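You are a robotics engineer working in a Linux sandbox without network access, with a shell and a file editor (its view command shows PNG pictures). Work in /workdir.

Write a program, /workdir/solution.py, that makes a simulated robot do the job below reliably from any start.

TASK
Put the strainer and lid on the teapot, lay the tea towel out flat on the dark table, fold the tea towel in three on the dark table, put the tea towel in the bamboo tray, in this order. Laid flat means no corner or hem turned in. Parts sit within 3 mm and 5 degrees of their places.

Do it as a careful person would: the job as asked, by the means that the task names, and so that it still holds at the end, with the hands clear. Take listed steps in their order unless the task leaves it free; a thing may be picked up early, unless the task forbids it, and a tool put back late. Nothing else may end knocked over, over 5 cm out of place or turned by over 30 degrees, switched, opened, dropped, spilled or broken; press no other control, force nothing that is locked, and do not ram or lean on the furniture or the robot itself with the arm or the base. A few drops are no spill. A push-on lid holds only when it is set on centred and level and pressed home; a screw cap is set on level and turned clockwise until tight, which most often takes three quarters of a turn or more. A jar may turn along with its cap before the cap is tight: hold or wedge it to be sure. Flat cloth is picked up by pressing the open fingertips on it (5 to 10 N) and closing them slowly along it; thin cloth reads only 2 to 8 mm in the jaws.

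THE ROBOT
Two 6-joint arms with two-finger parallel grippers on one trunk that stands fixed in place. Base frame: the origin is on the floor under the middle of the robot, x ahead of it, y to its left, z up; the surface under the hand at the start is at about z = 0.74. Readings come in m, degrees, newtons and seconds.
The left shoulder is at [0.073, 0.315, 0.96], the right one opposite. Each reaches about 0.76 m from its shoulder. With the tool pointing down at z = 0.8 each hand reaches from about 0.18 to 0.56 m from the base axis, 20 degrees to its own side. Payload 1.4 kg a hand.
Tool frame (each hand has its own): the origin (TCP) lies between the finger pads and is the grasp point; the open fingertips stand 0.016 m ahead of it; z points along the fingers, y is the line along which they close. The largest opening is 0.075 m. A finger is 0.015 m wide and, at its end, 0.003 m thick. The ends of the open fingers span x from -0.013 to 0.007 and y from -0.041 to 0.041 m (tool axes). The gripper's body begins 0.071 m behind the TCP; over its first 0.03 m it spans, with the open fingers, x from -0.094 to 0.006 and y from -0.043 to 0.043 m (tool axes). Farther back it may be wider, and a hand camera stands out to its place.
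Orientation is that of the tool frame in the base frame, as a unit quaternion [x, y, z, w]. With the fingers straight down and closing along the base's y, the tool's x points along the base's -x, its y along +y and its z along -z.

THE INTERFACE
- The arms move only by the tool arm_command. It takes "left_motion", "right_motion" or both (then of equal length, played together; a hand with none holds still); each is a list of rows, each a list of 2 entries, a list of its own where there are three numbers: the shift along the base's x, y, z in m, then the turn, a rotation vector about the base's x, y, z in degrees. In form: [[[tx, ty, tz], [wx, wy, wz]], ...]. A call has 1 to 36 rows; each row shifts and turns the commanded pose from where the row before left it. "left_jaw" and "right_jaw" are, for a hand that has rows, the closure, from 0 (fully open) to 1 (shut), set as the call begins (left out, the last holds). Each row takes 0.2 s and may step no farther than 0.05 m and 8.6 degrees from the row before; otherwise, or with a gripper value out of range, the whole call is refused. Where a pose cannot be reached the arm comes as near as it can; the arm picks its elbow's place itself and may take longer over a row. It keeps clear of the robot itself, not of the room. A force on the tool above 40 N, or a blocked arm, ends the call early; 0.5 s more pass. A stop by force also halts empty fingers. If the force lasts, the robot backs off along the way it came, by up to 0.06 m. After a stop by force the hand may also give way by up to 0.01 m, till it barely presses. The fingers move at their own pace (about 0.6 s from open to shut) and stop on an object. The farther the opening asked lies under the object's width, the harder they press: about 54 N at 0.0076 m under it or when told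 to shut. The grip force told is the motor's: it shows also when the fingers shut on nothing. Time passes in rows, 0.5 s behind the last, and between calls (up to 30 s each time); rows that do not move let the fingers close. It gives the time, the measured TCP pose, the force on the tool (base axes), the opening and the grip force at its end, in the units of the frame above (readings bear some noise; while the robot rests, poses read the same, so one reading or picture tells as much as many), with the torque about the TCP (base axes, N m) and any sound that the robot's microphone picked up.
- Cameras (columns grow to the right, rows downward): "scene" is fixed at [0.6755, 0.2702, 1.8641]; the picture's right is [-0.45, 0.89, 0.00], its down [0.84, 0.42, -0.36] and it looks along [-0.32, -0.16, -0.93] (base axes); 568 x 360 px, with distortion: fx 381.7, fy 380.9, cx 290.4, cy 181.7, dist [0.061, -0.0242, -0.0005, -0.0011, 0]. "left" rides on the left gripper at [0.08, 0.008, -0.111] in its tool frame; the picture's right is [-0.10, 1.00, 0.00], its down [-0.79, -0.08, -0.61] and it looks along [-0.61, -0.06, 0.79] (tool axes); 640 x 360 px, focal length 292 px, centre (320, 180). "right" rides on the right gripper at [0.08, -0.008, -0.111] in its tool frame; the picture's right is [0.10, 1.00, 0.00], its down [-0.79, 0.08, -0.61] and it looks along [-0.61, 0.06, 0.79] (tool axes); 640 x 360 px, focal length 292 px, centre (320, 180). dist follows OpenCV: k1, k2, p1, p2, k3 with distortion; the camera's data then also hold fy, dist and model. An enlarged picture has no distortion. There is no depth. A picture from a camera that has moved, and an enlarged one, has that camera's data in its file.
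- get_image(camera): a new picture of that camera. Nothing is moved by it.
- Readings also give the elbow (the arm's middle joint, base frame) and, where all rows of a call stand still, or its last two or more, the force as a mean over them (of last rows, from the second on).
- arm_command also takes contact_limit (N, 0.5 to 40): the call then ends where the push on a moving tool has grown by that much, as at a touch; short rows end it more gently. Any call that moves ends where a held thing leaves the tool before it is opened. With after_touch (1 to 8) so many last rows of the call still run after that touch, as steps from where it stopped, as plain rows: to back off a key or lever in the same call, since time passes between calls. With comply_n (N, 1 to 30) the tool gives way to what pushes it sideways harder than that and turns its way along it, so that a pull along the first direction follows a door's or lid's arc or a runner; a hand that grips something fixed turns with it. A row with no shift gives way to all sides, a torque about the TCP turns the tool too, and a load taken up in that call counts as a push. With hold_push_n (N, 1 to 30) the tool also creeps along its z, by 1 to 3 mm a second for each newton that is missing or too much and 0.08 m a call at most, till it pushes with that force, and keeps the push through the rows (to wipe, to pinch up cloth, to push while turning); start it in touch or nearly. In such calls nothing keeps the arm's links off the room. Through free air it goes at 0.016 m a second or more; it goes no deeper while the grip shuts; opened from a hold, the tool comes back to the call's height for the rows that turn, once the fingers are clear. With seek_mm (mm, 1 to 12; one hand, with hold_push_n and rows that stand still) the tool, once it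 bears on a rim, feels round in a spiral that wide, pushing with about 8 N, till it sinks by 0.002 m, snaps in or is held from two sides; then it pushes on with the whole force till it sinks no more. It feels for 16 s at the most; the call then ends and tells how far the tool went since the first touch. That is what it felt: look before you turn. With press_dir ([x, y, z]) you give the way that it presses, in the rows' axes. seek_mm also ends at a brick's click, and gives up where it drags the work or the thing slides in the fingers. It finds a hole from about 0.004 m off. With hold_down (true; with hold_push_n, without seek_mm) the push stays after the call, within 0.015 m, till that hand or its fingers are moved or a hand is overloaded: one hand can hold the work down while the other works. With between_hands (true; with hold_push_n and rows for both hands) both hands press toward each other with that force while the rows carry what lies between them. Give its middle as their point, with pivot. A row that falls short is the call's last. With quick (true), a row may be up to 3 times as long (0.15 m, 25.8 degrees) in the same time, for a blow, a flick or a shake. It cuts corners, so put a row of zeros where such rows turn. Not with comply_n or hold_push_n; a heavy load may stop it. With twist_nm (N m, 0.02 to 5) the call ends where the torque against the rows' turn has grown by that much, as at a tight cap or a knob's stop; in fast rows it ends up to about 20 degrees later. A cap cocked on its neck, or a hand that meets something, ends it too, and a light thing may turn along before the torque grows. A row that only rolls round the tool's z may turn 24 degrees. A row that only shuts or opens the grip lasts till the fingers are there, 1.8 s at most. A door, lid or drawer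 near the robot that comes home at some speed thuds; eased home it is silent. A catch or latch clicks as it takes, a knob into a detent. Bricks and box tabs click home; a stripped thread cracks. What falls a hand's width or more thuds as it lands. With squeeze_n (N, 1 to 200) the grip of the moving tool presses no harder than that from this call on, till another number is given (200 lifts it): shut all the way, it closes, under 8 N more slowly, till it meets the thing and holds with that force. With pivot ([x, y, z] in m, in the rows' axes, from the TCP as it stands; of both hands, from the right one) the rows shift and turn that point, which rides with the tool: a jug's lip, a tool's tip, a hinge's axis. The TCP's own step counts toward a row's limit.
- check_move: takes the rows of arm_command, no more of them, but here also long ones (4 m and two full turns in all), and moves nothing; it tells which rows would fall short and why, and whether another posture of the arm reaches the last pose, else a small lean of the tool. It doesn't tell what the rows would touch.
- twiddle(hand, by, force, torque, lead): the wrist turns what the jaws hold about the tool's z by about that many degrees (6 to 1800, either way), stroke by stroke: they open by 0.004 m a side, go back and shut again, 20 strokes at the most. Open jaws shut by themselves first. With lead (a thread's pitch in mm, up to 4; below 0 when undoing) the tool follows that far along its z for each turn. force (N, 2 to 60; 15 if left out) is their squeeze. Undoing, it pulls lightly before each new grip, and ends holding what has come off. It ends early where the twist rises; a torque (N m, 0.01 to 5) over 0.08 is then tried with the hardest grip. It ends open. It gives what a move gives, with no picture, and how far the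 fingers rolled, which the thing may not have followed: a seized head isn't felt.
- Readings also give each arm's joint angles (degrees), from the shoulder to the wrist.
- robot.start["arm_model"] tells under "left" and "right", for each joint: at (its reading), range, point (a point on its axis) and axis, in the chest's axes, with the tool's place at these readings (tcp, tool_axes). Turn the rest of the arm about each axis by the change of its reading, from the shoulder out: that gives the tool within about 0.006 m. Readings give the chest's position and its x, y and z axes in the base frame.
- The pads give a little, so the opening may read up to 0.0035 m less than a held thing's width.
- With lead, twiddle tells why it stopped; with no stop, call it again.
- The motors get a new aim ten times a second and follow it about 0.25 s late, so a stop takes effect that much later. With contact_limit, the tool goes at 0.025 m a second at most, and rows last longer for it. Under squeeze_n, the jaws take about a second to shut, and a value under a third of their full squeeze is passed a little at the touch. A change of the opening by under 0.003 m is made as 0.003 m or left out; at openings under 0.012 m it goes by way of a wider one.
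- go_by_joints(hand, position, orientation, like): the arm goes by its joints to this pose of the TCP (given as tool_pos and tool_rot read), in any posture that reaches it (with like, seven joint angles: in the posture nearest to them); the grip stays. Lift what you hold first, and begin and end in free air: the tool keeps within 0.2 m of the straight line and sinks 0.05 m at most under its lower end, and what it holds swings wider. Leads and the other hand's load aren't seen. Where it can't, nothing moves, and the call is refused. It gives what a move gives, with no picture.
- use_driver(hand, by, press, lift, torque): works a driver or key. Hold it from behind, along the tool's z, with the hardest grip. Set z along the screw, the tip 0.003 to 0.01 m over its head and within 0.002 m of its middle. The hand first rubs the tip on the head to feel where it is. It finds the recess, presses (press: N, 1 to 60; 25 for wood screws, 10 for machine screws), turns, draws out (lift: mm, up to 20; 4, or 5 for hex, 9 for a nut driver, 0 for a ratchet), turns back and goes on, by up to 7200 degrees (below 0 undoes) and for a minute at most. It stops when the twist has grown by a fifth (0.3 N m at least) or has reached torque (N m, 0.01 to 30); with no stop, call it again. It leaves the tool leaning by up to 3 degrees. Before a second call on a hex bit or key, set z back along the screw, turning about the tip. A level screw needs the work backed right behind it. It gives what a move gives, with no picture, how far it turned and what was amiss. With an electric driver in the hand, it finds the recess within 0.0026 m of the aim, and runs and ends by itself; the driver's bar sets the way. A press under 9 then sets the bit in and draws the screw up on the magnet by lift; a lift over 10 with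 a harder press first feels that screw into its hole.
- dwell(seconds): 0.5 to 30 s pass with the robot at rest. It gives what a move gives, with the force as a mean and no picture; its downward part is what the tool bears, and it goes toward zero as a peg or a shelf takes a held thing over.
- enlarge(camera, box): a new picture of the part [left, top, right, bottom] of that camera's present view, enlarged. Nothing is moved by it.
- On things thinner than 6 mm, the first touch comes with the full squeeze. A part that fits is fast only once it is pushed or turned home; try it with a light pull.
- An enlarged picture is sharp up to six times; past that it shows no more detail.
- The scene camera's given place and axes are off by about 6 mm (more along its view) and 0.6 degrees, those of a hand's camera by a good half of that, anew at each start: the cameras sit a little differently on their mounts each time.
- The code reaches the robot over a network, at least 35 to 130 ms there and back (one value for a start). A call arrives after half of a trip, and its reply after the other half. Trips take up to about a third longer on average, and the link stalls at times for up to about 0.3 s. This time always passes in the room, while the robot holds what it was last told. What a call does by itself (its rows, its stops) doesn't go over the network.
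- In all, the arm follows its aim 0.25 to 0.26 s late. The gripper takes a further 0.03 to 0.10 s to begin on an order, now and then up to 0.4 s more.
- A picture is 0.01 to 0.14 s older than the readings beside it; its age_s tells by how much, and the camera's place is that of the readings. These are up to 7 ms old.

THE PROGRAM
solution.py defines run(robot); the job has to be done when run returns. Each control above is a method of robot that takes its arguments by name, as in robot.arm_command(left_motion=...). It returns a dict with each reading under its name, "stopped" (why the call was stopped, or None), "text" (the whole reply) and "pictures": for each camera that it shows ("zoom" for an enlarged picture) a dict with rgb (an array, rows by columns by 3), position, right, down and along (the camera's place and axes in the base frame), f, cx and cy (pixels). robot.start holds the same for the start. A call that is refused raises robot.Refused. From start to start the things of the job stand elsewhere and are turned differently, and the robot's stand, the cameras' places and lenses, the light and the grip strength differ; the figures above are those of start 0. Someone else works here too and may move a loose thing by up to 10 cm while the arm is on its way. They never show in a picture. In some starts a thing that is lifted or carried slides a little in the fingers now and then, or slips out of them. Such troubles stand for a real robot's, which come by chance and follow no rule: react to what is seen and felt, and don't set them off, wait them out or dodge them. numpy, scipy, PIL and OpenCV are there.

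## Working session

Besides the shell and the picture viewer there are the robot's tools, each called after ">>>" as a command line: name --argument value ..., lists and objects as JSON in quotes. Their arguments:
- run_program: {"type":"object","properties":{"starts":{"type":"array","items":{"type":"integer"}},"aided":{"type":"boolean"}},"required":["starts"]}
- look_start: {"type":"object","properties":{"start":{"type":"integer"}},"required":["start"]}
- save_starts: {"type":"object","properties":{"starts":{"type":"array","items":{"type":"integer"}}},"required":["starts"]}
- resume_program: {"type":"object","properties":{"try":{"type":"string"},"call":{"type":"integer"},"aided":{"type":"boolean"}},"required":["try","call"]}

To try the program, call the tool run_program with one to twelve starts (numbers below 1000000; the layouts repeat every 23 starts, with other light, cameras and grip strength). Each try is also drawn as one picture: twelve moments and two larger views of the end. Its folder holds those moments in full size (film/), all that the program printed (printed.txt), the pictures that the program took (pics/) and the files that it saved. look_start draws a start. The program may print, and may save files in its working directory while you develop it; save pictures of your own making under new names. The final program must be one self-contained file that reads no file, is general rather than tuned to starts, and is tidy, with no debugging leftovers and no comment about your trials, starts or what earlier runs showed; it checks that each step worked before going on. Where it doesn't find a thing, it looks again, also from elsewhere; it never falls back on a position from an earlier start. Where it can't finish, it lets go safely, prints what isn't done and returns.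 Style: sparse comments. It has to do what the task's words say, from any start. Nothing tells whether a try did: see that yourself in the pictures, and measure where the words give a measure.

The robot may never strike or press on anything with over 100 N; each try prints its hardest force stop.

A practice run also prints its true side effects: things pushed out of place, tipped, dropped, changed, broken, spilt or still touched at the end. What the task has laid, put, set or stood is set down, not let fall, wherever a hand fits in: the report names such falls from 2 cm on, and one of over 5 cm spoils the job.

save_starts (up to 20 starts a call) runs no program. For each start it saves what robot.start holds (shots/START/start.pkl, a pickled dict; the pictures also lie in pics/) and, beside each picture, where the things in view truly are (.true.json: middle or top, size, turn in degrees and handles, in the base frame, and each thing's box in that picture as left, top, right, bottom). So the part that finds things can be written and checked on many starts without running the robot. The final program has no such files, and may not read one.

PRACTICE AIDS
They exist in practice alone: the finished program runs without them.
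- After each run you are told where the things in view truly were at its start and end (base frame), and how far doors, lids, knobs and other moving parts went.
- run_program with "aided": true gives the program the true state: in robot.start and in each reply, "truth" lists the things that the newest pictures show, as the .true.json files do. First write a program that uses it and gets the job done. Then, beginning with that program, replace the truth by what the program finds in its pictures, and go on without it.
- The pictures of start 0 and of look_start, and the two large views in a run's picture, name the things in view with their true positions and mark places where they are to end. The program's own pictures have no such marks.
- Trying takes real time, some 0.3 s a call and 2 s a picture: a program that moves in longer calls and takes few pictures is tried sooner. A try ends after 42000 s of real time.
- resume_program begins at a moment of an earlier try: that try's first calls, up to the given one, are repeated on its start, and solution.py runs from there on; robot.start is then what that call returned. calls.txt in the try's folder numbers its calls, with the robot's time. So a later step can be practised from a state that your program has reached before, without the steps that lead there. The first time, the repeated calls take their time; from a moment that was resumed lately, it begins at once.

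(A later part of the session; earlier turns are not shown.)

View /workdir/tmp/m.png

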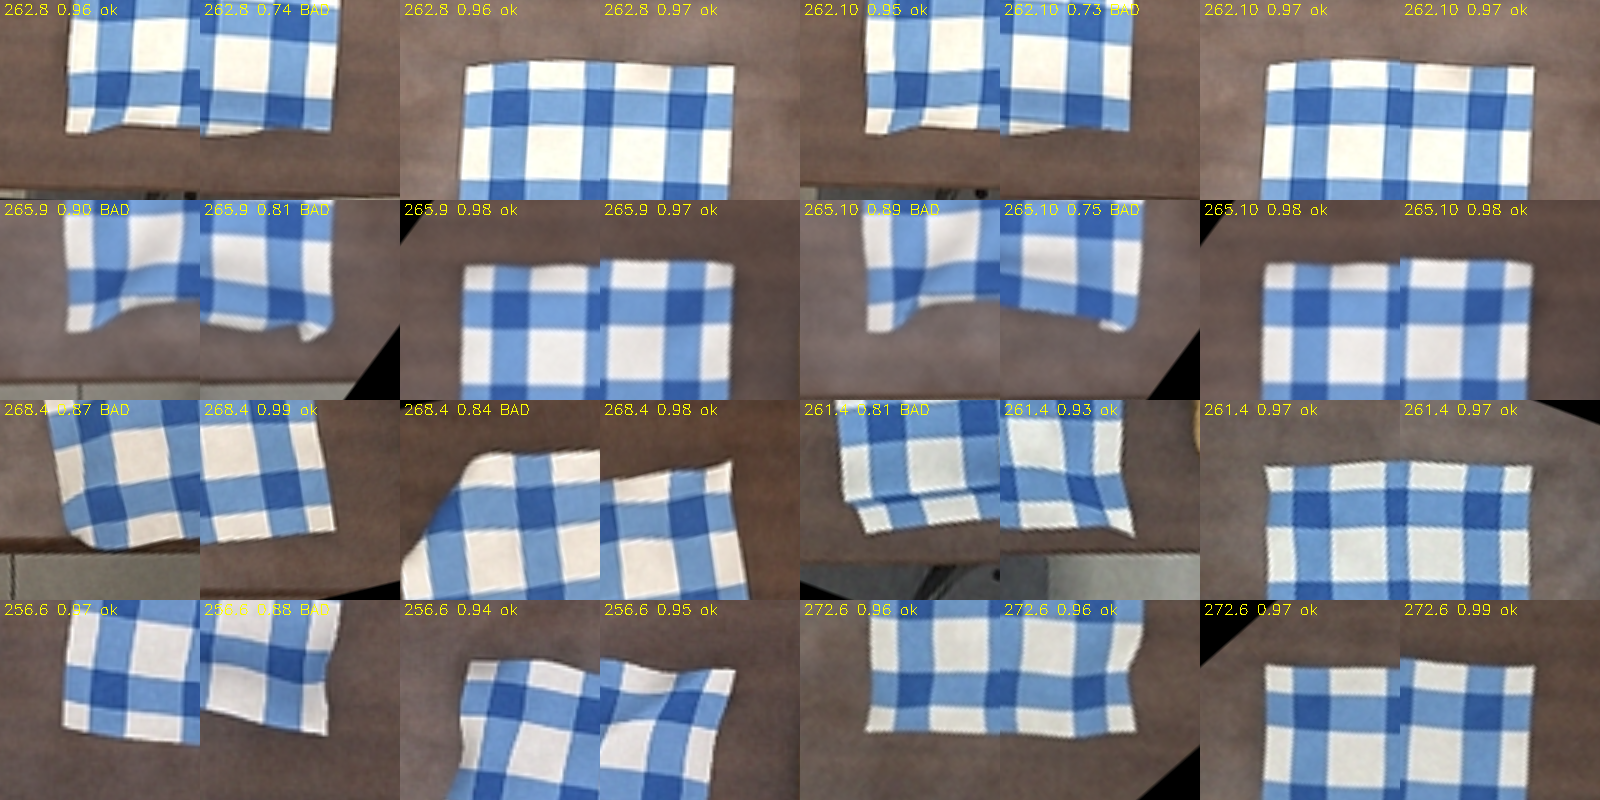

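```bash
cd /workdir && cat src/c_rig.py src/d_room.py
```

```text
class Rig:
    """The robot, with hand poses and hand pictures in the scene camera's frame."""

    FINGERTIPS = np.array([[0.0055, -0.0404, TIP], [0.0055, 0.0404, TIP]])

    def __init__(self, robot):
        self.robot = robot
        self.state, self.latest = None, {}
        self.take_in(robot.start)
        chest = np.array(robot.start["chest position"])
        self.arms = {h: Arm(robot.start["arm_model"][h], chest) for h in HANDS}
        self.drift = {h: Drift(self.arms[h]) for h in HANDS}
        self.mount = {h: np.zeros(3) for h in HANDS}
        self.first = {name: (View(pic), self.latest.get(name)) for name, pic in robot.start["pictures"].items()}
        self.ground = Ground()
        self.aim = {h: self.reading(h) for h in HANDS}

    def take_in(self, reply):
        self.state = reply
        for h in HANDS:
            self.latest[h] = np.array(reply[h + "_tool_pos"]), Rotation.from_quat(reply[h + "_tool_rot"]).as_matrix()

    def call(self, name, **args):
        reply = getattr(self.robot, name)(**args)
        if "left_tool_pos" in reply:
            self.take_in(reply)
        return reply

    def reading(self, hand):
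        return self.latest[hand]

    def pose(self, hand):
        pos, rot = self.reading(hand)
        error = self.drift[hand].predict(pos, rot)[0]
        return pos + error[3:] / 1000, turn(error[:3]) @ rot

    def pos(self, hand):
        return self.pose(hand)[0]

    def tip(self, hand):
        pos, rot = self.pose(hand)
        return pos + TIP * rot[:, 2]

    def rot(self, hand):
        return self.pose(hand)[1]

    def as_read(self, hand, pos, rot):
        error = self.drift[hand].predict(pos, rot)[0]
        return pos - error[3:] / 1000, turn(-error[:3]) @ rot

    def force(self, hand):
        return np.array(self.state.get(hand + "_mean force") or self.state[hand + "_wrist_force"])

    def width(self, hand):
        return self.state[hand + "_gripper_width"]

    def picture(self, camera, box=None):
        if box is None:
            view = View(self.call("get_image", camera=camera)["pictures"][camera])
        else:
            view = View(self.call("enlarge", camera=camera, box=[int(round(b)) for b in box])["pictures"]["zoom"])
        if camera in HANDS:
            first, (pos, rot) = self.first[camera]
            change = view.rot @ first.rot.T
            self.latest[camera] = view.pos + change @ (pos - first.pos), change @ rot
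            view.pos = view.pos + change @ rot @ self.mount[camera]
        return view

    def placed(self, hand, view):
        pos, rot = self.reading(hand)
        return view.moved(self.drift[hand].predict(pos, rot)[0], pos)

    def look(self, camera, box=None):
        view = self.picture(camera, box)
        return self.placed(camera, view) if camera in HANDS else view

    def close_up(self, camera, points):
        """An enlarged picture that just holds the given points."""
        whole, then = self.first[camera]
        if camera in HANDS:
            pos, rot = self.pose(camera)
            points = then[0] + ((points - pos) @ rot - self.mount[camera]) @ then[1].T
        px = whole.pixel(points).reshape(-1, 2)
        size = np.array(whole.rgb.shape[1::-1])
        half = size / 2 * np.clip((np.ptp(px, axis=0) / size).max(), 1 / 6, 1)
        middle = np.clip((px.min(0) + px.max(0)) / 2, half, size - half)
        return self.look(camera, np.r_[middle - half, middle + half])

    def learn(self, hand, view, pos, rot):
        mean, spread = self.drift[hand].predict(pos, rot)
        found = self.ground.locate(view, pos, mean, spread * 2)
        if found:
            self.drift[hand].add(pos, rot, *found[:2])
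        return found

    def sight(self, hand):
        """A hand picture that also refines where the hand is."""
        view = self.picture(hand)
        self.learn(hand, view, *self.reading(hand))
        return self.placed(hand, view)

    def fit_mount(self, hand, shots):
        tips = fingertips([view for view, _, _ in shots])
        if tips is None:
            return False
        view, pos, rot = shots[0]

        def residual(shift):
            return np.r_[(view.pixel(pos + (self.FINGERTIPS - shift / 1000) @ rot.T) - tips).ravel(), shift / 4]

        fit = optimize.least_squares(residual, np.zeros(3))
        if abs(fit.fun).max() > 3:
            return False
        self.mount[hand] = self.mount[hand] + fit.x / 1000
        for view, _, rot in shots:
            view.pos = view.pos + rot @ fit.x / 1000
        return True

    def settle(self, hands=HANDS):
        """For hands at rest in free air: the next move starts from where they have got to."""
        self.aim.update({h: self.reading(h) for h in hands})

    def send(self, rows, jaws=None, **options):
        """Plays rows of any number; returns why they were stopped, if they were."""
        count = len(next(iter(rows.values())))
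        for first in range(0, count, 36):
            args = {h + "_motion": [[np.round(t, 5).tolist(), np.round(w, 3).tolist()]
                                    for t, w in r[first:first + 36]] for h, r in rows.items()}
            args.update({h + "_jaw": float(j) for h, j in (jaws or {}).items()})
            reply = self.call("arm_command", **args, **options)
            stopped = reply["stopped"] or ("fell short" if "out of reach" in reply["text"] else None)
            if stopped:
                self.settle(rows)
                return stopped
            for h, r in rows.items():
                for t, w in r[first:first + 36]:
                    self.aim[h] = self.aim[h][0] + t, turn(w) @ self.aim[h][1]
        return None

    def move(self, paths, step=0.048, swing=8.4, ease=1, jaws=None, **options):
        """Takes each hand through its poses (position, rotation), the hands in step, gaining and losing speed over ease rows."""
        keys = {h: [self.aim[h]] + [self.as_read(h, *pose) for pose in path] for h, path in paths.items()}
        places = {h: np.array([pos for pos, _ in k]) for h, k in keys.items()}
        turns = {h: Rotation.from_matrix([rot for _, rot in k]) for h, k in keys.items()}
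        legs = np.max([np.maximum(norm(np.diff(places[h], axis=0)) / step,
                                  np.degrees((turns[h][1:] * turns[h][:-1].inv()).magnitude()) / swing) for h in keys], 0)
        clock = np.r_[0, np.cumsum(legs + 1e-6)]
        pace = np.cumsum(np.convolve(np.ones(int(np.ceil(clock[-1]))), np.ones(ease)))
        ticks = np.r_[0, pace / pace[-1] * clock[-1]]
        rows = {}
        for h in keys:
            spots = np.stack([np.interp(ticks, clock, c) for c in places[h].T], 1)
            rots = Slerp(clock, turns[h])(ticks)
            rows[h] = list(zip(np.diff(spots, axis=0), (rots[1:] * rots[:-1].inv()).as_rotvec(degrees=True)))
        return self.send(rows, jaws, **options)

    def shift(self, shifts, step=0.02, **options):
        n = max(1, int(np.ceil(max(norm(by) for by in shifts.values()) / step)))
        return self.send({h: [(np.array(by) / n, np.zeros(3))] * n for h, by in shifts.items()}, **options)

    def jaws(self, closure, rows=1, **options):
        return self.send({h: [(np.zeros(3), np.zeros(3))] * rows for h in closure}, closure, **options)

    def polar(self, hand, angle, radius, z, lean=0.0):
        """A pose by its bearing (outward is positive) and distance from the arm's foot."""
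        yaw = angle if hand == "left" else -angle
        return at(self.arms[hand].base + radius * heading(yaw), z), tool(yaw, lean)

    def rise(self):
        """Takes both hands aside, above anything on the table."""
        self.move({h: [self.polar(h, 65, 0.26, 0.99)] for h in HANDS})

    def calibrate(self):
        """Finds each hand camera's place from its fingertips, and each hand's from the table's grain."""
        for x in (0.35, 0.6):
            for y in (-0.35, 0.0, 0.35):
                self.ground.add(self.close_up("scene", Grid([x - 0.14, y - 0.18], [x + 0.28, y + 0.36], 0.02).points()[:15, :19]))
        shots = {h: [] for h in HANDS}
        for angle, radius, z in ((10, 0.3, 0.97), (-10, 0.36, 0.93), (-25, 0.42, 0.9)):
            self.move({h: [self.polar(h, angle, radius, z)] for h in HANDS}, jaws=dict.fromkeys(HANDS, 0))
            for h in HANDS:
                shots[h].append((self.picture(h), *self.reading(h)))
        for h in HANDS:
            self.fit_mount(h, shots[h])
            for shot in shots[h]:
                self.learn(h, *shot)


class Room:
    """What stands on the table, as the scene camera shows it."""

    RIM = TABLE + 0.022
    POT_TOP = TABLE + 0.076

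    def __init__(self):
        self.near = self.far = self.ends = None
        self.tray = self.pot = None
        self.pot_axis = np.array([1.0, 0.0])
        self.loose, self.parts, self.pot_top = {"strainer", "lid"}, {}, self.POT_TOP
        self.cloth = np.zeros((0, 2))

    def survey(self, view, wrong=()):
        """Finds the table, the tray and the tea things, but not at places known to be wrong; returns their names."""
        grid = Grid([0.0, -1.0], [1.1, 1.0], 0.002)
        colours = Colours(view.rgb)

        def flat(image, z):
            return view.sample(image.astype(np.float32), grid.points(z))

        def parts(mask, z, least):
            return blobs(flat(mask, z) > 0.5, least / grid.cell ** 2)

        core = (flat(colours.wood, TABLE) > 0.99) & (abs(grid.points()[..., :2] - [0.53, 0]) < [0.2, 0.45]).all(-1)
        warm, leafy = (np.median(flat(image, TABLE)[core]) for image in (colours.warm, colours.leafy))
        for top in parts(morph(colours.wood & (colours.leafy < leafy + 0.035) | colours.bamboo, cv2.MORPH_OPEN, 2), TABLE, 0.15)[:1]:
            xs, ys = (grid.low[k] + grid.cell * np.nonzero(count > share * count.max())[0]
                      for k, count, share in ((0, top.sum(1), 0.55), (1, top.sum(0), 0.4)))
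            self.near, self.far, self.ends = xs[0], max(xs[-1], xs[0] + 0.5), ys[[0, -1]]
        if self.near is None:
            return []
        seen = {}
        for tray in parts(morph(colours.bamboo, cv2.MORPH_CLOSE, 2), self.RIM - 0.006, 0.07)[:1]:
            middle, size, angle = cv2.minAreaRect(grid.place(np.argwhere(tray)).astype(np.float32))
            axis = heading(angle if size[0] > size[1] else angle + 90)
            seen["tray"], self.tray = middle, (np.array(middle), axis * np.sign(axis[0]), np.array([max(size), min(size)]) / 2)
        green = morph(colours.leafy > leafy + 0.11, cv2.MORPH_CLOSE, 1) & (colours.warm < warm - 0.12) & (colours.light > 3.2)
        for name, z, radii in (("pot", 0.045, (0.042, 0.065)), ("lid", 0.015, (0.02, 0.036))):
            for blob in parts(green, TABLE + z, 0.001):
                blob = ndimage.binary_fill_holes(morph(blob, cv2.MORPH_CLOSE, 4))
                depth = cv2.distanceTransform(blob.astype(np.uint8), cv2.DIST_L2, 5) * grid.cell
                if name == "lid" and "pot" in seen:
                    depth = depth * (norm(grid.points()[..., :2] - self.pot) > 0.07)
                middle = grid.place(np.argwhere(depth >= 0.85 * depth.max()).mean(0))
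                if radii[0] < depth.max() < radii[1] and self.on_table(middle) > -0.01 and name not in seen:
                    seen[name] = middle
                    if name == "pot":
                        spread = grid.place(np.argwhere(blob)) - middle
                        self.pot, self.pot_axis = middle, np.linalg.eigh(spread.T @ spread)[1][:, 1]
        grey = flat((colours.warm < warm - 0.15) & ~morph(green, cv2.MORPH_OPEN, 1), TABLE + 0.06)
        cloth = flat(morph(colours.blue, cv2.MORPH_OPEN, 1), TABLE + 0.06)
        self.cloth = grid.place(np.argwhere(flat(morph(colours.blue, cv2.MORPH_OPEN, 1), TABLE + 0.01) > 0.5))
        light = flat(np.log(view.rgb.mean(2) + 1), TABLE + 0.06)
        r = norm(np.indices((45, 45)).T - 22) * grid.cell

        def mean(image, low, high):
            ring = np.float32((r > low) & (r < high))
            return cv2.filter2D(image, -1, ring / ring.sum())

        flange = np.clip(mean(light, 0.023, 0.028) - mean(light, 0.014, 0.02), 0, 0.3) / 0.3
        score = mean(grey, 0.014, 0.028) * (0.5 + 0.5 * flange) - 0.4 * mean(grey, 0.033, 0.044) - 3 * mean(cloth, 0, 0.028)
        score[self.on_table(grid.points()) < -0.01] = 0
        for place in wrong:
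            score[norm(grid.points()[..., :2] - place[:2]) < 0.015] -= 0.3
        if score.max() > 0.45:
            seen["strainer"] = grid.place(np.unravel_index(score.argmax(), score.shape))
        self.parts = {name: at(seen[name], TABLE + top) for name, top in (("strainer", 0.06), ("lid", 0.035))
                      if name in seen and name in self.loose}
        return list(seen)

    def lift(self, name):
        self.loose.discard(name)
        self.parts.pop(name, None)

    def on_table(self, p):
        """Level distance inward from the table's nearest edge."""
        return np.min([p[..., 0] - self.near, self.far - p[..., 0], p[..., 1] - self.ends[0], self.ends[1] - p[..., 1]], 0)

    def off_tray(self, p):
        """Level distance from the tray's rim, below zero inside it."""
        middle, axis, half = self.tray
        d = abs((p[..., :2] - middle) @ np.array([axis, left_of(axis)]).T) - half
        return norm(np.maximum(d, 0)) + np.minimum(d.max(-1), 0)

    def solids(self):
        """Upright cylinders (middle, radius, top) round the tea things."""
        pot = [(self.pot, 0.053, self.POT_TOP + 0.005), (self.pot, 0.032, self.pot_top)]
        pot += [(self.pot + s * self.pot_axis * 0.072, 0.025, self.POT_TOP) for s in (1, -1)]
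        return pot + [(p[:2], 0.033, p[2]) for p in self.parts.values()]

    def off_things(self, p):
        return np.min([norm(p[..., :2] - middle) - radius for middle, radius, _ in self.solids()], 0)

    def free(self, p):
        """Level distance from anything on the table, and from its edge."""
        return min(self.on_table(p), self.off_things(p), self.off_tray(p), norm(self.cloth - p[:2]).min(initial=1) - 0.015)

    def clearance(self, p):
        """Distance of points from the table, the wall behind it, the robot's stand and the things."""
        x, y, z = np.moveaxis(p, -1, 0)
        columns = [(norm(p[..., :2] - middle) - radius, top) for middle, radius, top in self.solids()]
        columns += [(abs(self.off_tray(p) + 0.003) - 0.003, self.RIM), (np.maximum(x - 0.13, abs(y) - 0.4), 0.92)]
        gaps = [np.hypot(np.maximum(d, 0), np.maximum(z - top, 0)) + np.minimum(np.maximum(d, z - top), 0)
                for d, top in columns]
        return np.min(gaps + [z - TABLE, self.far - x], 0)


class Planner:
    """Chooses how a hand is turned along a path of its fingertips."""

    BODY = np.array([[x, y, -0.082, 0.012] for x in (-0.085, -0.044, -0.003) for y in (-0.04, 0.04)]
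                    + [[-0.02, y, -0.035, 0.012] for y in (-0.025, 0.025)]
                    + [[0.085, 0, -0.115, 0.025], [0.035, 0, -0.13, 0.015]]
                    + [[-0.044, 0, z, 0.04] for z in (-0.125, -0.175)])
    TRANSIT = 0.93

    def __init__(self, rig, room):
        self.rig, self.room = rig, room
        self.angles = np.array([(yaw, lean) for yaw in range(-180, 180, 5) for lean in (-36, -24, -12, 0, 10, 20, 30, 38)])
        self.level = np.array([tool(yaw, lean) for yaw, lean in self.angles])
        tilts = [turn(tilt * at(heading(side - 90), 0)) for tilt in range(10, 130, 10)
                 for side in (0, 12, -12, 25, -25, 50, -50, 90, -90, 135, -135, 180) if tilt < 100 or abs(side) < 30]
        spins = [turn([0, 0, s * spin]) for spin in (0, 15, 30, 45, 65, 90, 120, 150) for s in (1, -1)][1:]
        self.changes = np.array([tilt @ spin for tilt in [np.eye(3)] + tilts for spin in spins])

    def strain(self, hand, tip, rots, other=None):
        """Joint angles, and a cost that is over one where limits, things or the other hand are in the way."""
        arm = self.rig.arms[hand]
        pos = tip - TIP * rots[..., 2]
        error = self.rig.drift[hand].predict(tip, tool(bearing(tip[:2] - arm.base), 20))[0]
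        q, margin = arm.margin(pos - error[3:] / 1000, turn(-error[:3]) @ rots)
        body = pos[..., None, :] + self.BODY[:, :3] @ np.swapaxes(rots, -1, -2)
        gap = (self.room.clearance(body) - self.BODY[:, 3]).min(-1)
        cost = over(-margin, -9, 7) + over(-gap, -0.018, 0.012)
        if other is not None:
            side = (body - (tip + other) / 2) @ unit((tip - other) * [1, 1, 0]) - self.BODY[:, 3]
            apart = self.off_arm(OTHER[hand], other, body) - self.BODY[:, 3]
            cost = cost + over(-side.min(-1), -0.02, 0.012) + over(-side[..., -1], -0.08, 0.012) + over(-apart.min(-1), -0.11, 0.015)
        return q, cost

    def off_arm(self, hand, tip, p):
        """Level distance of points from an arm that reaches to a tip."""
        base = self.rig.arms[hand].base
        line, p = tip[..., :2] - base, p[..., :2] - base
        return norm(p - np.clip(dot(p, line) / dot(line, line), 0, 1)[..., None] * line)

    def grips(self, spots, slack=30.0):
        """Turns for pinches at (place, closing direction), clear of things and of each other; and their cost."""
        rots, total = {}, 0
        for hand, (spot, closing) in spots.items():
            other = at(spots[OTHER[hand]][0], TABLE) if len(spots) == 2 else None
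            askew = abs(wrap(2 * (self.angles[:, 0] + 90 - bearing(closing)))) / 2
            (q, low), (_, high) = (self.strain(hand, at(spot, z), self.level, other) for z in (TABLE, TABLE + 0.06))
            fingers = at(spot, 0) + self.level @ [0, 1, 0] * np.linspace(-0.022, 0.022, 5)[:, None, None]
            rim = over(-abs(self.room.off_tray(fingers) + 0.003).min(0), -0.021, 0.003)
            cost = (askew / slack) ** 2 + (self.angles[:, 1] / 45) ** 2 + (q[:, 5] / 200) ** 2 + 2 * (low + high) + rim
            rots[hand], total = self.level[cost.argmin()], total + cost.min()
        return rots, total

    def route(self, hand, tips, wishes, others, end=None):
        """Poses through the tips that work the wrist little and keep near the wished turns."""
        best, joints, back = np.zeros(1), self.rig.arms[hand].solve(*self.rig.reading(hand))[0][None], []
        for k, (tip, wish, other) in enumerate(zip(tips, wishes, others)):
            outward = turn([0, 0, bearing(tip[:2] - self.rig.arms[hand].base)])
            rots = end[None] if end is not None and k == len(tips) - 1 else outward @ self.changes @ outward.T @ wish
            q, cost = self.strain(hand, tip, rots, other)
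            cost = 4 * cost + 0.5 * (3 - np.einsum("nij,ij->n", rots, wish))
            keep = np.argsort(cost)[:500]
            total = best[:, None] + (((joints[:, None] - q[keep]) / 45) ** 2).sum(-1) + cost[keep]
            best, joints = total.min(0), q[keep]
            back.append((rots[keep], total.argmin(0)))
        path, k = [], best.argmin()
        for tip, (rots, previous) in zip(tips[::-1], back[::-1]):
            path.append((tip - TIP * rots[k][:, 2], rots[k]))
            k = previous[k]
        return path[::-1]

    def paths(self, tips, ends, exact=False):
        """Poses that take the fingertips through their points while the hands turn toward the given ends."""
        tips = {h: np.r_[[self.rig.tip(h)], points] for h, points in tips.items()}
        legs = np.max([norm(np.diff(points, axis=0)) for points in tips.values()], 0)
        knots = np.concatenate([k + np.arange(1, n + 1) / n for k, n in enumerate(np.ceil(legs / 0.09 + 1e-6))])
        share = np.interp(knots, range(len(legs) + 1), np.r_[0, np.cumsum(legs + 1e-6)])
        tips = {h: np.stack([np.interp(knots, range(len(points)), c) for c in points.T], 1) for h, points in tips.items()}
        paths = {}
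        for h, points in tips.items():
            start = self.rig.rot(h)
            change = turn_of(ends[h] @ start.T)
            wishes = [turn(change * s) @ start for s in share / share[-1]]
            paths[h] = self.route(h, points, wishes, tips.get(OTHER[h], [None] * len(points)), ends[h] if exact else None)
        return paths

    def follow(self, tips, ends, exact=False, **options):
        return self.rig.move(self.paths(tips, ends, exact), **options)

    def travel(self, goals, **options):
        """Brings hands over the things on the table to poses given as (fingertips, turn); False if one doesn't get there."""
        tips = {}
        for h, (tip, _) in goals.items():
            here = self.rig.tip(h)
            far = norm(tip[:2] - here[:2]) > 0.03
            tips[h] = [at(p, max(p[2], self.TRANSIT)) if far else p for p in (here, tip)] + [tip]
        self.follow(tips, {h: rot for h, (_, rot) in goals.items()}, exact=True, **options)
        self.rig.settle(goals)
        return all(norm(self.rig.tip(h) - tip) < 0.035 for h, (tip, _) in goals.items())

    def park(self, hands=HANDS, way=0):
        """Takes hands out of the scene camera's way, to one of several places."""
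        goals = {h: self.rig.polar(h, *((60, 0.27), (72, 0.36), (10, 0.22))[way % 3], 0.97) for h in hands}
        goals = {h: goal for h, goal in goals.items() if norm(goal[0] - self.rig.tip(h)) > 0.04}
        if goals:
            self.travel(goals)
```

```bash
cd /workdir && cat src/e_round.py src/e_shape.py src/f_teapot.py
```

```text
Fit = collections.namedtuple("Fit", "share middle axis")


class Round:
    """A round thing, known by its circular edges.

    Each has a radius and a height in mm, and shows when a face of the first slope is turned to the camera and one of
    the second slope is turned away.
    """

    def __init__(self, *edges):
        self.edges = np.array(edges) * [0.001, 0.001, 1, 1]

    def marks(self, eye, axis, count):
        """Points on the edges, the tangents there, and which of them show."""
        a = unit(np.cross(axis, [0.6, 0.8, 0.01]))
        out = heading(np.arange(count) * 360 / count) @ [a, np.cross(axis, a)]
        radius, height, *slopes = self.edges.T[..., None, None]
        points = out * radius + axis * height
        front, back = (dot(out * np.sin(s) + axis * np.cos(s), unit(eye - points)) for s in np.radians(slopes))
        return points.reshape(-1, 3), np.tile(np.cross(axis, out), (len(points), 1)), ((front > 0.04) & (back < 0)).ravel()

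    def cover(self, view, fit):
        """The pixels that the thing hides."""
        points, along, _ = self.marks(view.pos - fit.middle, fit.axis, 90)
        hull = cv2.convexHull(view.pixel(fit.middle + points + 0.001 * np.cross(along, fit.axis)).round().astype(np.int32))
        return cv2.fillConvexPoly(np.zeros(view.rgb.shape[:2], np.uint8), hull, 1) > 0

    def trace(self, view, middle, axis, count=180):
        """The marks that face the camera: offsets from the middle, pixels and normals."""
        points, along, facing = self.marks(view.pos - middle, axis, count)
        px = view.pixel(middle + points[facing])
        return points[facing], px, unit(left_of(view.pixel(middle + points[facing] + 0.001 * along[facing]) - px))

    @staticmethod
    def slopes(view, sigma):
        """The gradients of brightness and colour, as complex numbers, relative to the brightness round about."""
        r, g, b = blur(view.rgb, sigma).transpose(2, 0, 1)
        rises = [np.dot([1j, 1], np.stack(np.gradient(c), -2)) for c in (g, 2 * (r - b), 3 * g - 1.5 * (r + b))]
        return np.array(rises) * sigma / (blur(g, 8) + 8)

    def search(self, view, middle, axis, reach, shown):
        """A few places near a guess where many edges of the picture run along the marks."""
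        slopes = self.slopes(view, max(1.2, 0.0005 * view.f[0] / norm(middle - view.pos)))
        edges = np.pad((slopes ** 2).sum(0) / ((abs(slopes) ** 2).sum(0) + 0.04 ** 2) * shown, 1)
        points, _, normal = self.trace(view, middle, axis, 48)
        span = np.arange(-reach, reach + 1e-4, 0.001)
        shifts = np.array(list(itertools.product(span, span, np.arange(-0.005, 0.0051, 0.001))))
        px = np.clip(view.pixel(middle + points + shifts[:, None]) + 1.5, 0, np.array(edges.shape[::-1]) - 1).astype(int)
        score = (edges[px[..., 1], px[..., 0]] @ (normal @ [1, -1j]) ** 2).real
        for _ in range(4):
            best = shifts[score.argmax()]
            score[norm(shifts - best) < 0.0025] = -1
            yield middle + best

    def refine(self, view, slopes, shown, start, axis, height, play):
        """Fits the marks to the nearest edges; the share is that of the marks which were met."""
        scale = view.f[0] / norm(start - view.pos)
        steps = np.linspace(-2, 2, 41)

        def read(image, px):
            return ndimage.map_coordinates(image, [px[..., 1], px[..., 0]], order=1)

        def gaps(v):
            px = view.pixel(start + v[:3] / 1000 + points @ turn([v[3], v[4], 0]).T)
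            return dot(px - found, normal)[used] / max(scale * 0.0002, 0.5)

        def residual(v):
            gap = gaps(v)
            return np.r_[gap / (1 + gap ** 2) ** 0.35, (start[2] + v[2] / 1000 - height) / 0.003, v[3:] / play]

        v = np.zeros(5)
        for width in (0.0008, 0.0006, 0.0004, 0.0003):
            tilt = turn([v[3], v[4], 0])
            points, px, normal = self.trace(view, start + v[:3] / 1000, tilt @ axis)
            points, visible = points @ tilt, read(shown, px) > 0.99
            line = px[:, None] + normal[:, None] * steps[:, None] * max(width * scale, 1)
            rise = norm(np.stack([(read(s, line) * (normal @ [1, -1j])[:, None]).real for s in slopes], -1))
            peak = np.pad((rise[:, 1:-1] > rise[:, :-2]) & (rise[:, 1:-1] >= rise[:, 2:]), ((0, 0), (1, 1)))
            worth = peak * np.sqrt(rise) * (rise > 0.012) * np.exp(-steps ** 2 / 2)
            found, used = line[np.arange(len(px)), worth.argmax(1)], visible & worth.any(1)
            v = optimize.least_squares(residual, v, max_nfev=15).x
        return Fit(np.exp(-gaps(v) ** 2 / 2).sum() / max(visible.sum(), 55), start + v[:3] / 1000, turn([v[3], v[4], 0]) @ axis)

    def find(self, view, middle, axis=UP, reach=0.008, play=0.4, hidden=False, least=0.38):
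        """The best fit near a guess, whose axis may be off by about play degrees; None if the thing isn't there."""
        shown = np.pad(np.ones(np.array(view.rgb.shape[:2]) - 6), 3) * np.logical_not(hidden)
        slopes = self.slopes(view, 1.2)
        starts = [middle, *self.search(view, middle, axis, reach, shown)]
        fit = max((self.refine(view, slopes, shown, start, axis, middle[2], play) for start in starts), key=lambda f: f.share)
        return fit if fit.share > least else None


SIDE_EDGES = (41.5, -16.2, 38, 51), (48.1, -24.4, 49, 80), (51.7, -45.3, 78, 100)
FLANGE_EDGES = (29, 0, 0, 180), (22.6, 0, 0, 180), (21.4, -1.2, -45, 180), (29, -10, 92, 180)
BELLY = Round(*SIDE_EDGES)
POT = Round(*SIDE_EDGES, (27.5, 0, 0, 180), (26, -1.3, -45, 180))
FLANGE = Round(*FLANGE_EDGES)
STRAINER = Round(*FLANGE_EDGES, (24.2, -57.2, 102, 180))
LID = Round((29, 0, 0, 180), (29, -4, 92, 180))


Corner = collections.namedtuple("Corner", "tip inward trust flat")


class Shape:
    """The towel as seen from above: its outline, and the corners that stick out."""

    PERIOD, STRIPE = 0.0424, 0.0175

    def __init__(self, view, grid):
        self.grid = grid
        points = grid.points(TABLE + 0.003)
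        colours = Colours(view.rgb, 0.6)
        blue = view.sample(morph(colours.blue, cv2.MORPH_OPEN, 1).astype(np.float32), points) > 0.5
        near = cv2.distanceTransform((~blue).astype(np.uint8), cv2.DIST_L2, 5) * grid.cell < 0.017
        pale = view.sample(white_or_blue(colours).astype(np.float32), points) > 0.5
        parts = blobs(morph(morph(near & pale, cv2.MORPH_OPEN, 1), cv2.MORPH_CLOSE, 2))
        self.mask = ndimage.binary_fill_holes(parts[0]) if parts else np.zeros(grid.shape, bool)
        self.area = self.mask.sum() * grid.cell ** 2
        if not parts:
            return
        warm = view.sample(colours.warm, points)
        white, dark = np.percentile(warm[self.mask], [88, 6])
        self.dye = np.clip((white - warm) / (white - dark), 0, 1).astype(np.float32)
        contour = cv2.findContours(self.mask.astype(np.uint8), cv2.RETR_EXTERNAL, cv2.CHAIN_APPROX_NONE)[0][0]
        self.outline = grid.place(contour[:, 0, ::-1])
        self.hull = self.outline[cv2.convexHull(self.outline.astype(np.float32), returnPoints=False)[:, 0]]
        self.cells = grid.place(np.argwhere(self.mask))
        self.middle = self.cells.mean(0)

    def about(self, point, radius):
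        return self.cells[norm(self.cells - point) < radius]

    def weave(self, t):
        return np.clip(0.5 + (self.STRIPE / 2 - abs(t % self.PERIOD - self.PERIOD / 2)) / 0.004, 0, 1) / 2

    def likeness(self, tip, inward):
        """How well a free corner of the woven pattern fits near a tip (0 to 1), with its place and bisector."""
        ab = Grid([-0.0051, -0.0051], [0.035, 0.035], 0.0026).points()[..., :2].reshape(-1, 2) + 0.0012
        inside = ab.min(1) > 0
        dye = self.weave(ab).sum(1)
        weight = np.exp(-norm(ab) / 0.02)
        cover = blur(self.mask, 0.7)

        def misfit(v):
            hems = heading(v[..., 2:4]) * v[..., 4:6, None]
            p = v[..., None, :2] / 1000 + ab @ hems
            seen = self.grid.read(cover, p)
            wrong = np.where(inside, seen * (2 * (self.grid.read(self.dye, p) - dye)) ** 2 + (1 - seen) ** 2, seen ** 2)
            warp = ((v[..., 3] - v[..., 2] - 90) / 130) ** 2 + 0.5 * ((v[..., 4:6] - 1) ** 2).sum(-1)
            return np.minimum(wrong, 1) @ weight / weight.sum() + warp

        best = np.r_[tip * 1000, bearing(inward) - 45, bearing(inward) + 45, 1, 1]
        spread = np.array([3, 3, 18, 18, 0.08, 0.08])
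        draw = np.random.default_rng(0)
        for _ in range(9):
            trials = best + draw.normal(size=(150, 6)) * spread
            elite = trials[np.argsort(misfit(trials))[:12]]
            best, spread = elite.mean(0), 0.5 * elite.std(0) + 0.45 * spread
        return 1 - float(misfit(best)), best[:2] / 1000, heading(best[2:4].mean())

    def share(self, radius):
        """For each point of the outline, the part of a disc about it that is cloth."""
        kernel = disc(int(radius / self.grid.cell)).astype(np.float32)
        return self.grid.read(cv2.filter2D(self.mask.astype(np.float32), -1, kernel / kernel.sum()), self.outline)

    def corners(self):
        """Points that stick out, each with the way into the cloth and the chance that it is a true corner."""
        wide, close = self.share(0.016), self.share(0.006)
        found = []
        for k in np.argsort(wide):
            tip = self.outline[k]
            around = norm(self.outline - tip) < 0.008
            if wide[k] > 0.43 or wide[k] > wide[around].min() or any(norm(tip - c.tip) < 0.016 for c in found):
                continue
            inward = unit(self.about(tip, 0.03).mean(0) - tip)
            like, place, bisector = self.likeness(tip, inward)
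            like -= 0.6 * max(0, close[around].min() - 0.36)
            white = 1 - np.clip(2 * self.grid.read(self.dye, self.about(tip, 0.008)).mean(), 0, 1)
            narrow = np.clip((0.3 - len(self.about(tip, 0.04)) * self.grid.cell ** 2 / (np.pi * 0.04 ** 2)) / 0.15, 0, 1)
            trust = max(np.clip((like - 0.78) / 0.18, 0, 1), 0.1 + (0.2 + 0.45 * white) * narrow)
            found.append(Corner(place, bisector, trust, True) if like > 0.9 else Corner(tip, inward, trust, False))
        return found

    def hemmed(self, a, b):
        """Whether one straight hem runs between two corners."""
        gaps = norm(np.linspace(a.tip, b.tip, 20)[:, None] - self.outline[::2]).min(1)
        along = unit(b.tip - a.tip)
        square = all(abs(abs(c.inward @ along) - 0.7) < 0.2 for c in (a, b))
        return a.flat and b.flat and square and gaps.max() < 0.015

    def extreme(self, direction):
        return self.hull[np.argmax(self.hull @ direction)]

    def ends(self, axis):
        """The left and the right corner at the end to which the axis points."""
        return {h: self.extreme(axis + SIDE[h] * left_of(axis) * np.sign(axis[0])) for h in HANDS}

    def box_corners(self):
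        axis = self.box()[1]
        ways = [unit(a * axis + b * left_of(axis)) for a in (1, -1) for b in (1, -1)]
        return [Corner(self.extreme(way), -way, 0.6, False) for way in ways]

    def faults(self):
        """For cloth that lies nearly flat, the corners that are turned in; None if it is far from flat."""
        _, _, length, width = self.box()
        if self.area < 0.112 or not (0.395 < length < 0.445 and 0.28 < width < 0.325):
            return None
        good = [c.tip for c in self.corners() if c.flat]
        faults = [c for c in self.box_corners() if not any(norm(c.tip - tip) < 0.01 for tip in good)]
        return faults if faults or self.area > 0.96 * cv2.contourArea(self.hull.astype(np.float32)) else None

    def box(self):
        """The tightest rectangle round the cloth: middle, long axis, length and width."""
        middle, size, angle = cv2.minAreaRect(self.hull.astype(np.float32))
        axis = heading(angle if size[0] > size[1] else angle + 90)
        return np.array(middle), axis * np.sign(axis[0]), max(size), min(size)


# Heights are those of a part's first edge: over the table, over its seat's first edge, and of the fingertips over it.
Part = collections.namedtuple("Part", "name shape top seat standing seated depth grip width")


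class Teapot:
    """Puts the strainer and the lid on the teapot with the left hand."""

    PARTS = (Part("strainer", STRAINER, FLANGE, POT, 0.06, 0.01, 0.05, -0.008, 0.057),
             Part("lid", LID, LID, FLANGE, 0.0115, 0.004, 0.0075, 0.0105, 0.017))
    HAND = "left"

    def __init__(self, rig, room, planner):
        self.rig, self.room, self.planner = rig, room, planner
        self.wrong, self.stack = [], 0.0

    def survey(self, attempt=0):
        self.planner.park(way=attempt)
        self.room.survey(self.rig.look("scene"), self.wrong)

    def look(self, middle, pot=None):
        corners = np.array([[1, 1, 0], [1, -1, 0], [-1, 1, 0], [-1, -1, 0]])
        points = [middle + 0.042 * corners] + ([] if pot is None else [pot - 0.03 * UP + 0.048 * corners])
        return self.rig.close_up(self.HAND, np.concatenate(points))

    def grip_pose(self, part, middle, rot):
        """The tool's place with the fingertips' lowest corner at the part's grip height."""
        return middle + (part.grip + 0.007 * abs(rot[2, 0])) * UP + 0.004 * rot[:, 2] * [1, 1, 0] - TIP * rot[:, 2]

    def turns(self, part, here, there, leans=(0, 10, 20, 30, 38)):
        """The hand's turns for taking a part and for setting it down, at one lean; and their cost."""
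        rots = np.array([[tool(yaw, lean) for yaw in range(-180, 180, 5)] for lean in leans])
        costs = []
        for middle, rise in ((here, 0.05), (there, part.depth + 0.02)):
            (q, low), (_, high) = (self.planner.strain(self.HAND, middle + (part.grip + z) * UP, rots) for z in (0, rise))
            costs.append(low + high + (q[..., 5] / 200) ** 2)
        total = costs[0].min(1) + costs[1].min(1) + (np.array(leans) / 60) ** 2
        k = total.argmin()
        return rots[k, costs[0][k].argmin()], rots[k, costs[1][k].argmin()], total[k]

    def nudge(self, pos, rot):
        """Moves the command by what the hand lacks of a pose."""
        here, turned = self.rig.pose(self.HAND)
        n = int(max(norm(pos - here) / 0.02, norm(turn_of(rot @ turned.T)) / 5)) + 1
        return self.rig.send({self.HAND: [((pos - here) / n, turn_of(rot @ turned.T) / n)] * n})

    def holds(self, part):
        return abs(self.rig.width(self.HAND) - part.width) < 0.005

    def let_go(self, part):
        self.rig.jaws({self.HAND: max(0, 1 - (part.width + 0.025) / 0.075)}, rows=2)
        self.rig.settle([self.HAND])
        self.rig.shift({self.HAND: 0.04 * UP})

    def take(self, part, middle, rot):
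        """Grips a part that was seen near a place; returns its middle."""
        rig, hand = self.rig, self.HAND
        shape = part.shape if middle[2] < Room.POT_TOP else part.top
        self.planner.travel({hand: (self.grip_pose(part, middle, rot) + TIP * rot[:, 2] + 0.045 * UP, rot)}, jaws={hand: 0})
        rig.sight(hand)
        for reach in (0.016, 0.006, 0.004, 0.004):
            found = shape.find(self.look(middle), middle, reach=reach, play=2, least=0.55)
            if not found:
                self.wrong.append(middle)
                rig.shift({hand: 0.04 * UP})
                raise Mishap
            middle = found.middle
            if norm(self.grip_pose(part, middle, rot) - rig.pos(hand)) < 0.0018:
                break
            self.nudge(self.grip_pose(part, middle, rot), rot)
        rig.jaws({hand: 1}, rows=3, squeeze_n=30)
        if not self.holds(part):
            self.let_go(part)
            raise Mishap
        rig.settle([hand])
        self.room.lift(part.name)
        return middle

    def inside(self, middle, axis=UP):
        """The place and the axis of the held part in the tool's frame."""
        pos, rot = self.rig.pose(self.HAND)
        return [(middle - pos) @ rot, axis @ rot]

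    def align(self, part, inside, shapes, seat, height, slack):
        """Brings the held part level to a height over a seat, by sight; returns both middles, or None."""
        rig, hand = self.rig, self.HAND
        for k in range(7):
            if not self.holds(part):
                raise Mishap
            pos, rot = rig.pose(hand)
            view = self.look(pos + rot @ inside[0], seat)
            pos, rot = rig.pose(hand)
            tries = (shapes[0].find(view, pos + rot @ inside[0], rot @ turn([0, tilt, 0]) @ inside[1], play=4, least=least)
                     for least in (0.6, 0.45) for tilt in (0, 7, -7, 15, -15))
            held = next(filter(None, tries), None)
            found = held and shapes[1].find(view, seat, reach=0.006 if k else 0.014, hidden=shapes[0].cover(view, held))
            if not found or rig.reading(hand)[0][2] - rig.aim[hand][0][2] > 0.02:
                return None
            seat, inside[:] = found.middle, self.inside(held.middle, held.axis)
            level = np.degrees(np.cross(held.axis, UP))
            miss = seat + height * UP - held.middle
            if norm(miss[:2]) < slack + 0.00015 * k and abs(miss[2]) < 0.003 and norm(level) < 1.5:
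                return held.middle, seat
            self.nudge(seat + height * UP + turn(level) @ (pos - held.middle), turn(level) @ rot)
        return None

    def lower(self, pos, rot):
        """Lowers the hand to a pose; False if it stops short."""
        for _ in range(2):
            if not self.nudge(pos, rot) and self.rig.pos(self.HAND)[2] < pos[2] + 0.006:
                return True
        return False

    def insert(self, part, inside, middle, seat):
        """Lowers an aligned part into its seat and centres it on the pot; returns the middle of the pot's mouth, or None."""
        pos, rot = self.rig.pose(self.HAND)
        home = pos + seat + part.seated * UP - middle
        deep = part.seat is POT
        if not all(self.lower(home + height * UP, rot) for height in ([part.depth - 0.012, 0.01] if deep else [part.depth])):
            return None
        if not deep:
            self.nudge(home - 0.008 * UP, rot)
        height = self.stack + part.seated + 0.0015 * deep
        centred = self.align(part, inside, (part.top, BELLY), seat - self.stack * UP, height, 0.0007 if deep else 0.0014)
        return centred and centred[1:]

    def set_down(self, part, inside, spot, rot):
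        here, tip = self.rig.tip(self.HAND), spot + rot @ (TIP * UP - inside[0])
        way = [at(p, max(here[2], tip[2] + 0.02)) for p in (here, tip)] + [tip - 0.004 * UP]
        self.planner.follow({self.HAND: way}, {self.HAND: rot}, exact=True, step=0.025)
        self.let_go(part)

    def move_aside(self, part, middle, home, cost):
        """Moves a part to a free place from which it is easier to bring home, if there is one."""
        spots = [middle + at(r * heading(a), 0) for r in (0.06, 0.1) for a in range(0, 360, 45)]
        self.room.lift(part.name)
        plans = [(self.turns(part, middle, p, (-30, -20, -10, 0, 20)), self.turns(part, p, home)[2], p)
                 for p in spots if self.room.free(p) > 0.045]
        plans = [(turns[2] + onward, turns, p) for turns, onward, p in plans if turns[2] + onward < cost - 1]
        if not plans:
            return None
        _, (first, last, _), spot = min(plans, key=lambda plan: plan[0])
        middle = self.take(part, middle, first)
        self.set_down(part, self.inside(middle), at(spot, middle[2]), last)
        return spot

    def check(self, part, mouth):
        """Where a part lies on the pot, and how far from its place; None if it isn't there."""
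        home = mouth + (self.stack + part.seated) * UP
        view = self.look(home, mouth)
        top = part.top.find(view, home, play=4)
        pot = top and BELLY.find(view, mouth, hidden=part.top.cover(view, top))
        if not pot:
            return top and (top.middle, np.inf)
        self.room.pot = pot.middle[:2]
        miss = top.middle - pot.middle - (self.stack + part.seated) * UP
        return top.middle, max(norm(miss[:2]), abs(miss[2]), 0.04 * norm(top.axis[:2]))

    def put_on(self, part, middle):
        """Takes a part from a place to the teapot; returns where it lies then and how far from its place, if known."""
        rig, hand, room = self.rig, self.HAND, self.room
        home = at(room.pot, room.POT_TOP + self.stack + part.seated)
        first, last, cost = self.turns(part, middle, home)
        if cost > 2 and middle[2] < room.POT_TOP and (spot := self.move_aside(part, middle, home, cost)) is not None:
            return spot, np.inf
        middle = self.take(part, middle, first)
        inside = self.inside(middle)
        height = part.seated + part.depth + 0.01
        for attempt in range(3):
            seat = at(room.pot, room.POT_TOP + self.stack)
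            tip = seat + height * UP + last @ (TIP * UP - inside[0])
            way = [at(rig.tip(hand), tip[2] + 0.012), tip + 0.012 * UP, tip + 0.002 * UP]
            self.planner.follow({hand: way}, {hand: last}, exact=True, step=0.035)
            rig.settle([hand])
            rig.sight(hand)
            aligned = self.align(part, inside, (part.shape, part.seat), seat, height, 0.001 if part.seat is POT else 0.0006)
            mouth = aligned and self.insert(part, inside, *aligned)
            if mouth:
                self.let_go(part)
                return self.check(part, *mouth)
            rig.settle([hand])
            self.nudge(at(rig.pos(hand), tip[2] + 0.03), rig.rot(hand))
            if not aligned:
                self.survey(attempt)
                last = turn([0, 0, bearing(room.pot - rig.arms[hand].base) - bearing(seat[:2] - rig.arms[hand].base)]) @ last
        self.set_down(part, inside, middle, first)
        return None

    def place(self, part):
        """Works until a part sits in its place."""
        room, lies, tried = self.room, None, 0
        for attempt in range(7):
            if attempt and not lies:
                room.loose.add(part.name)
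                self.survey(attempt - 1)
            seen = room.parts.get(part.name, room.pot)
            on_pot = norm(seen[:2] - room.pot) < 0.04
            middle = at(room.pot, room.POT_TOP + self.stack + part.seated) if on_pot else at(seen, TABLE + part.standing)
            try:
                lies = self.put_on(part, lies[0] if lies else middle)
            except Mishap:
                lies = None
            if lies and lies[1] < (0.003 if tried else 0.002):
                self.stack += part.seated
                room.pot_top = room.POT_TOP + self.stack + (0.024 if part.shape is LID else 0)
                return
            tried += bool(lies) and lies[1] < np.inf
        raise Failure(f"the {part.name} is not in its place on the teapot")
```

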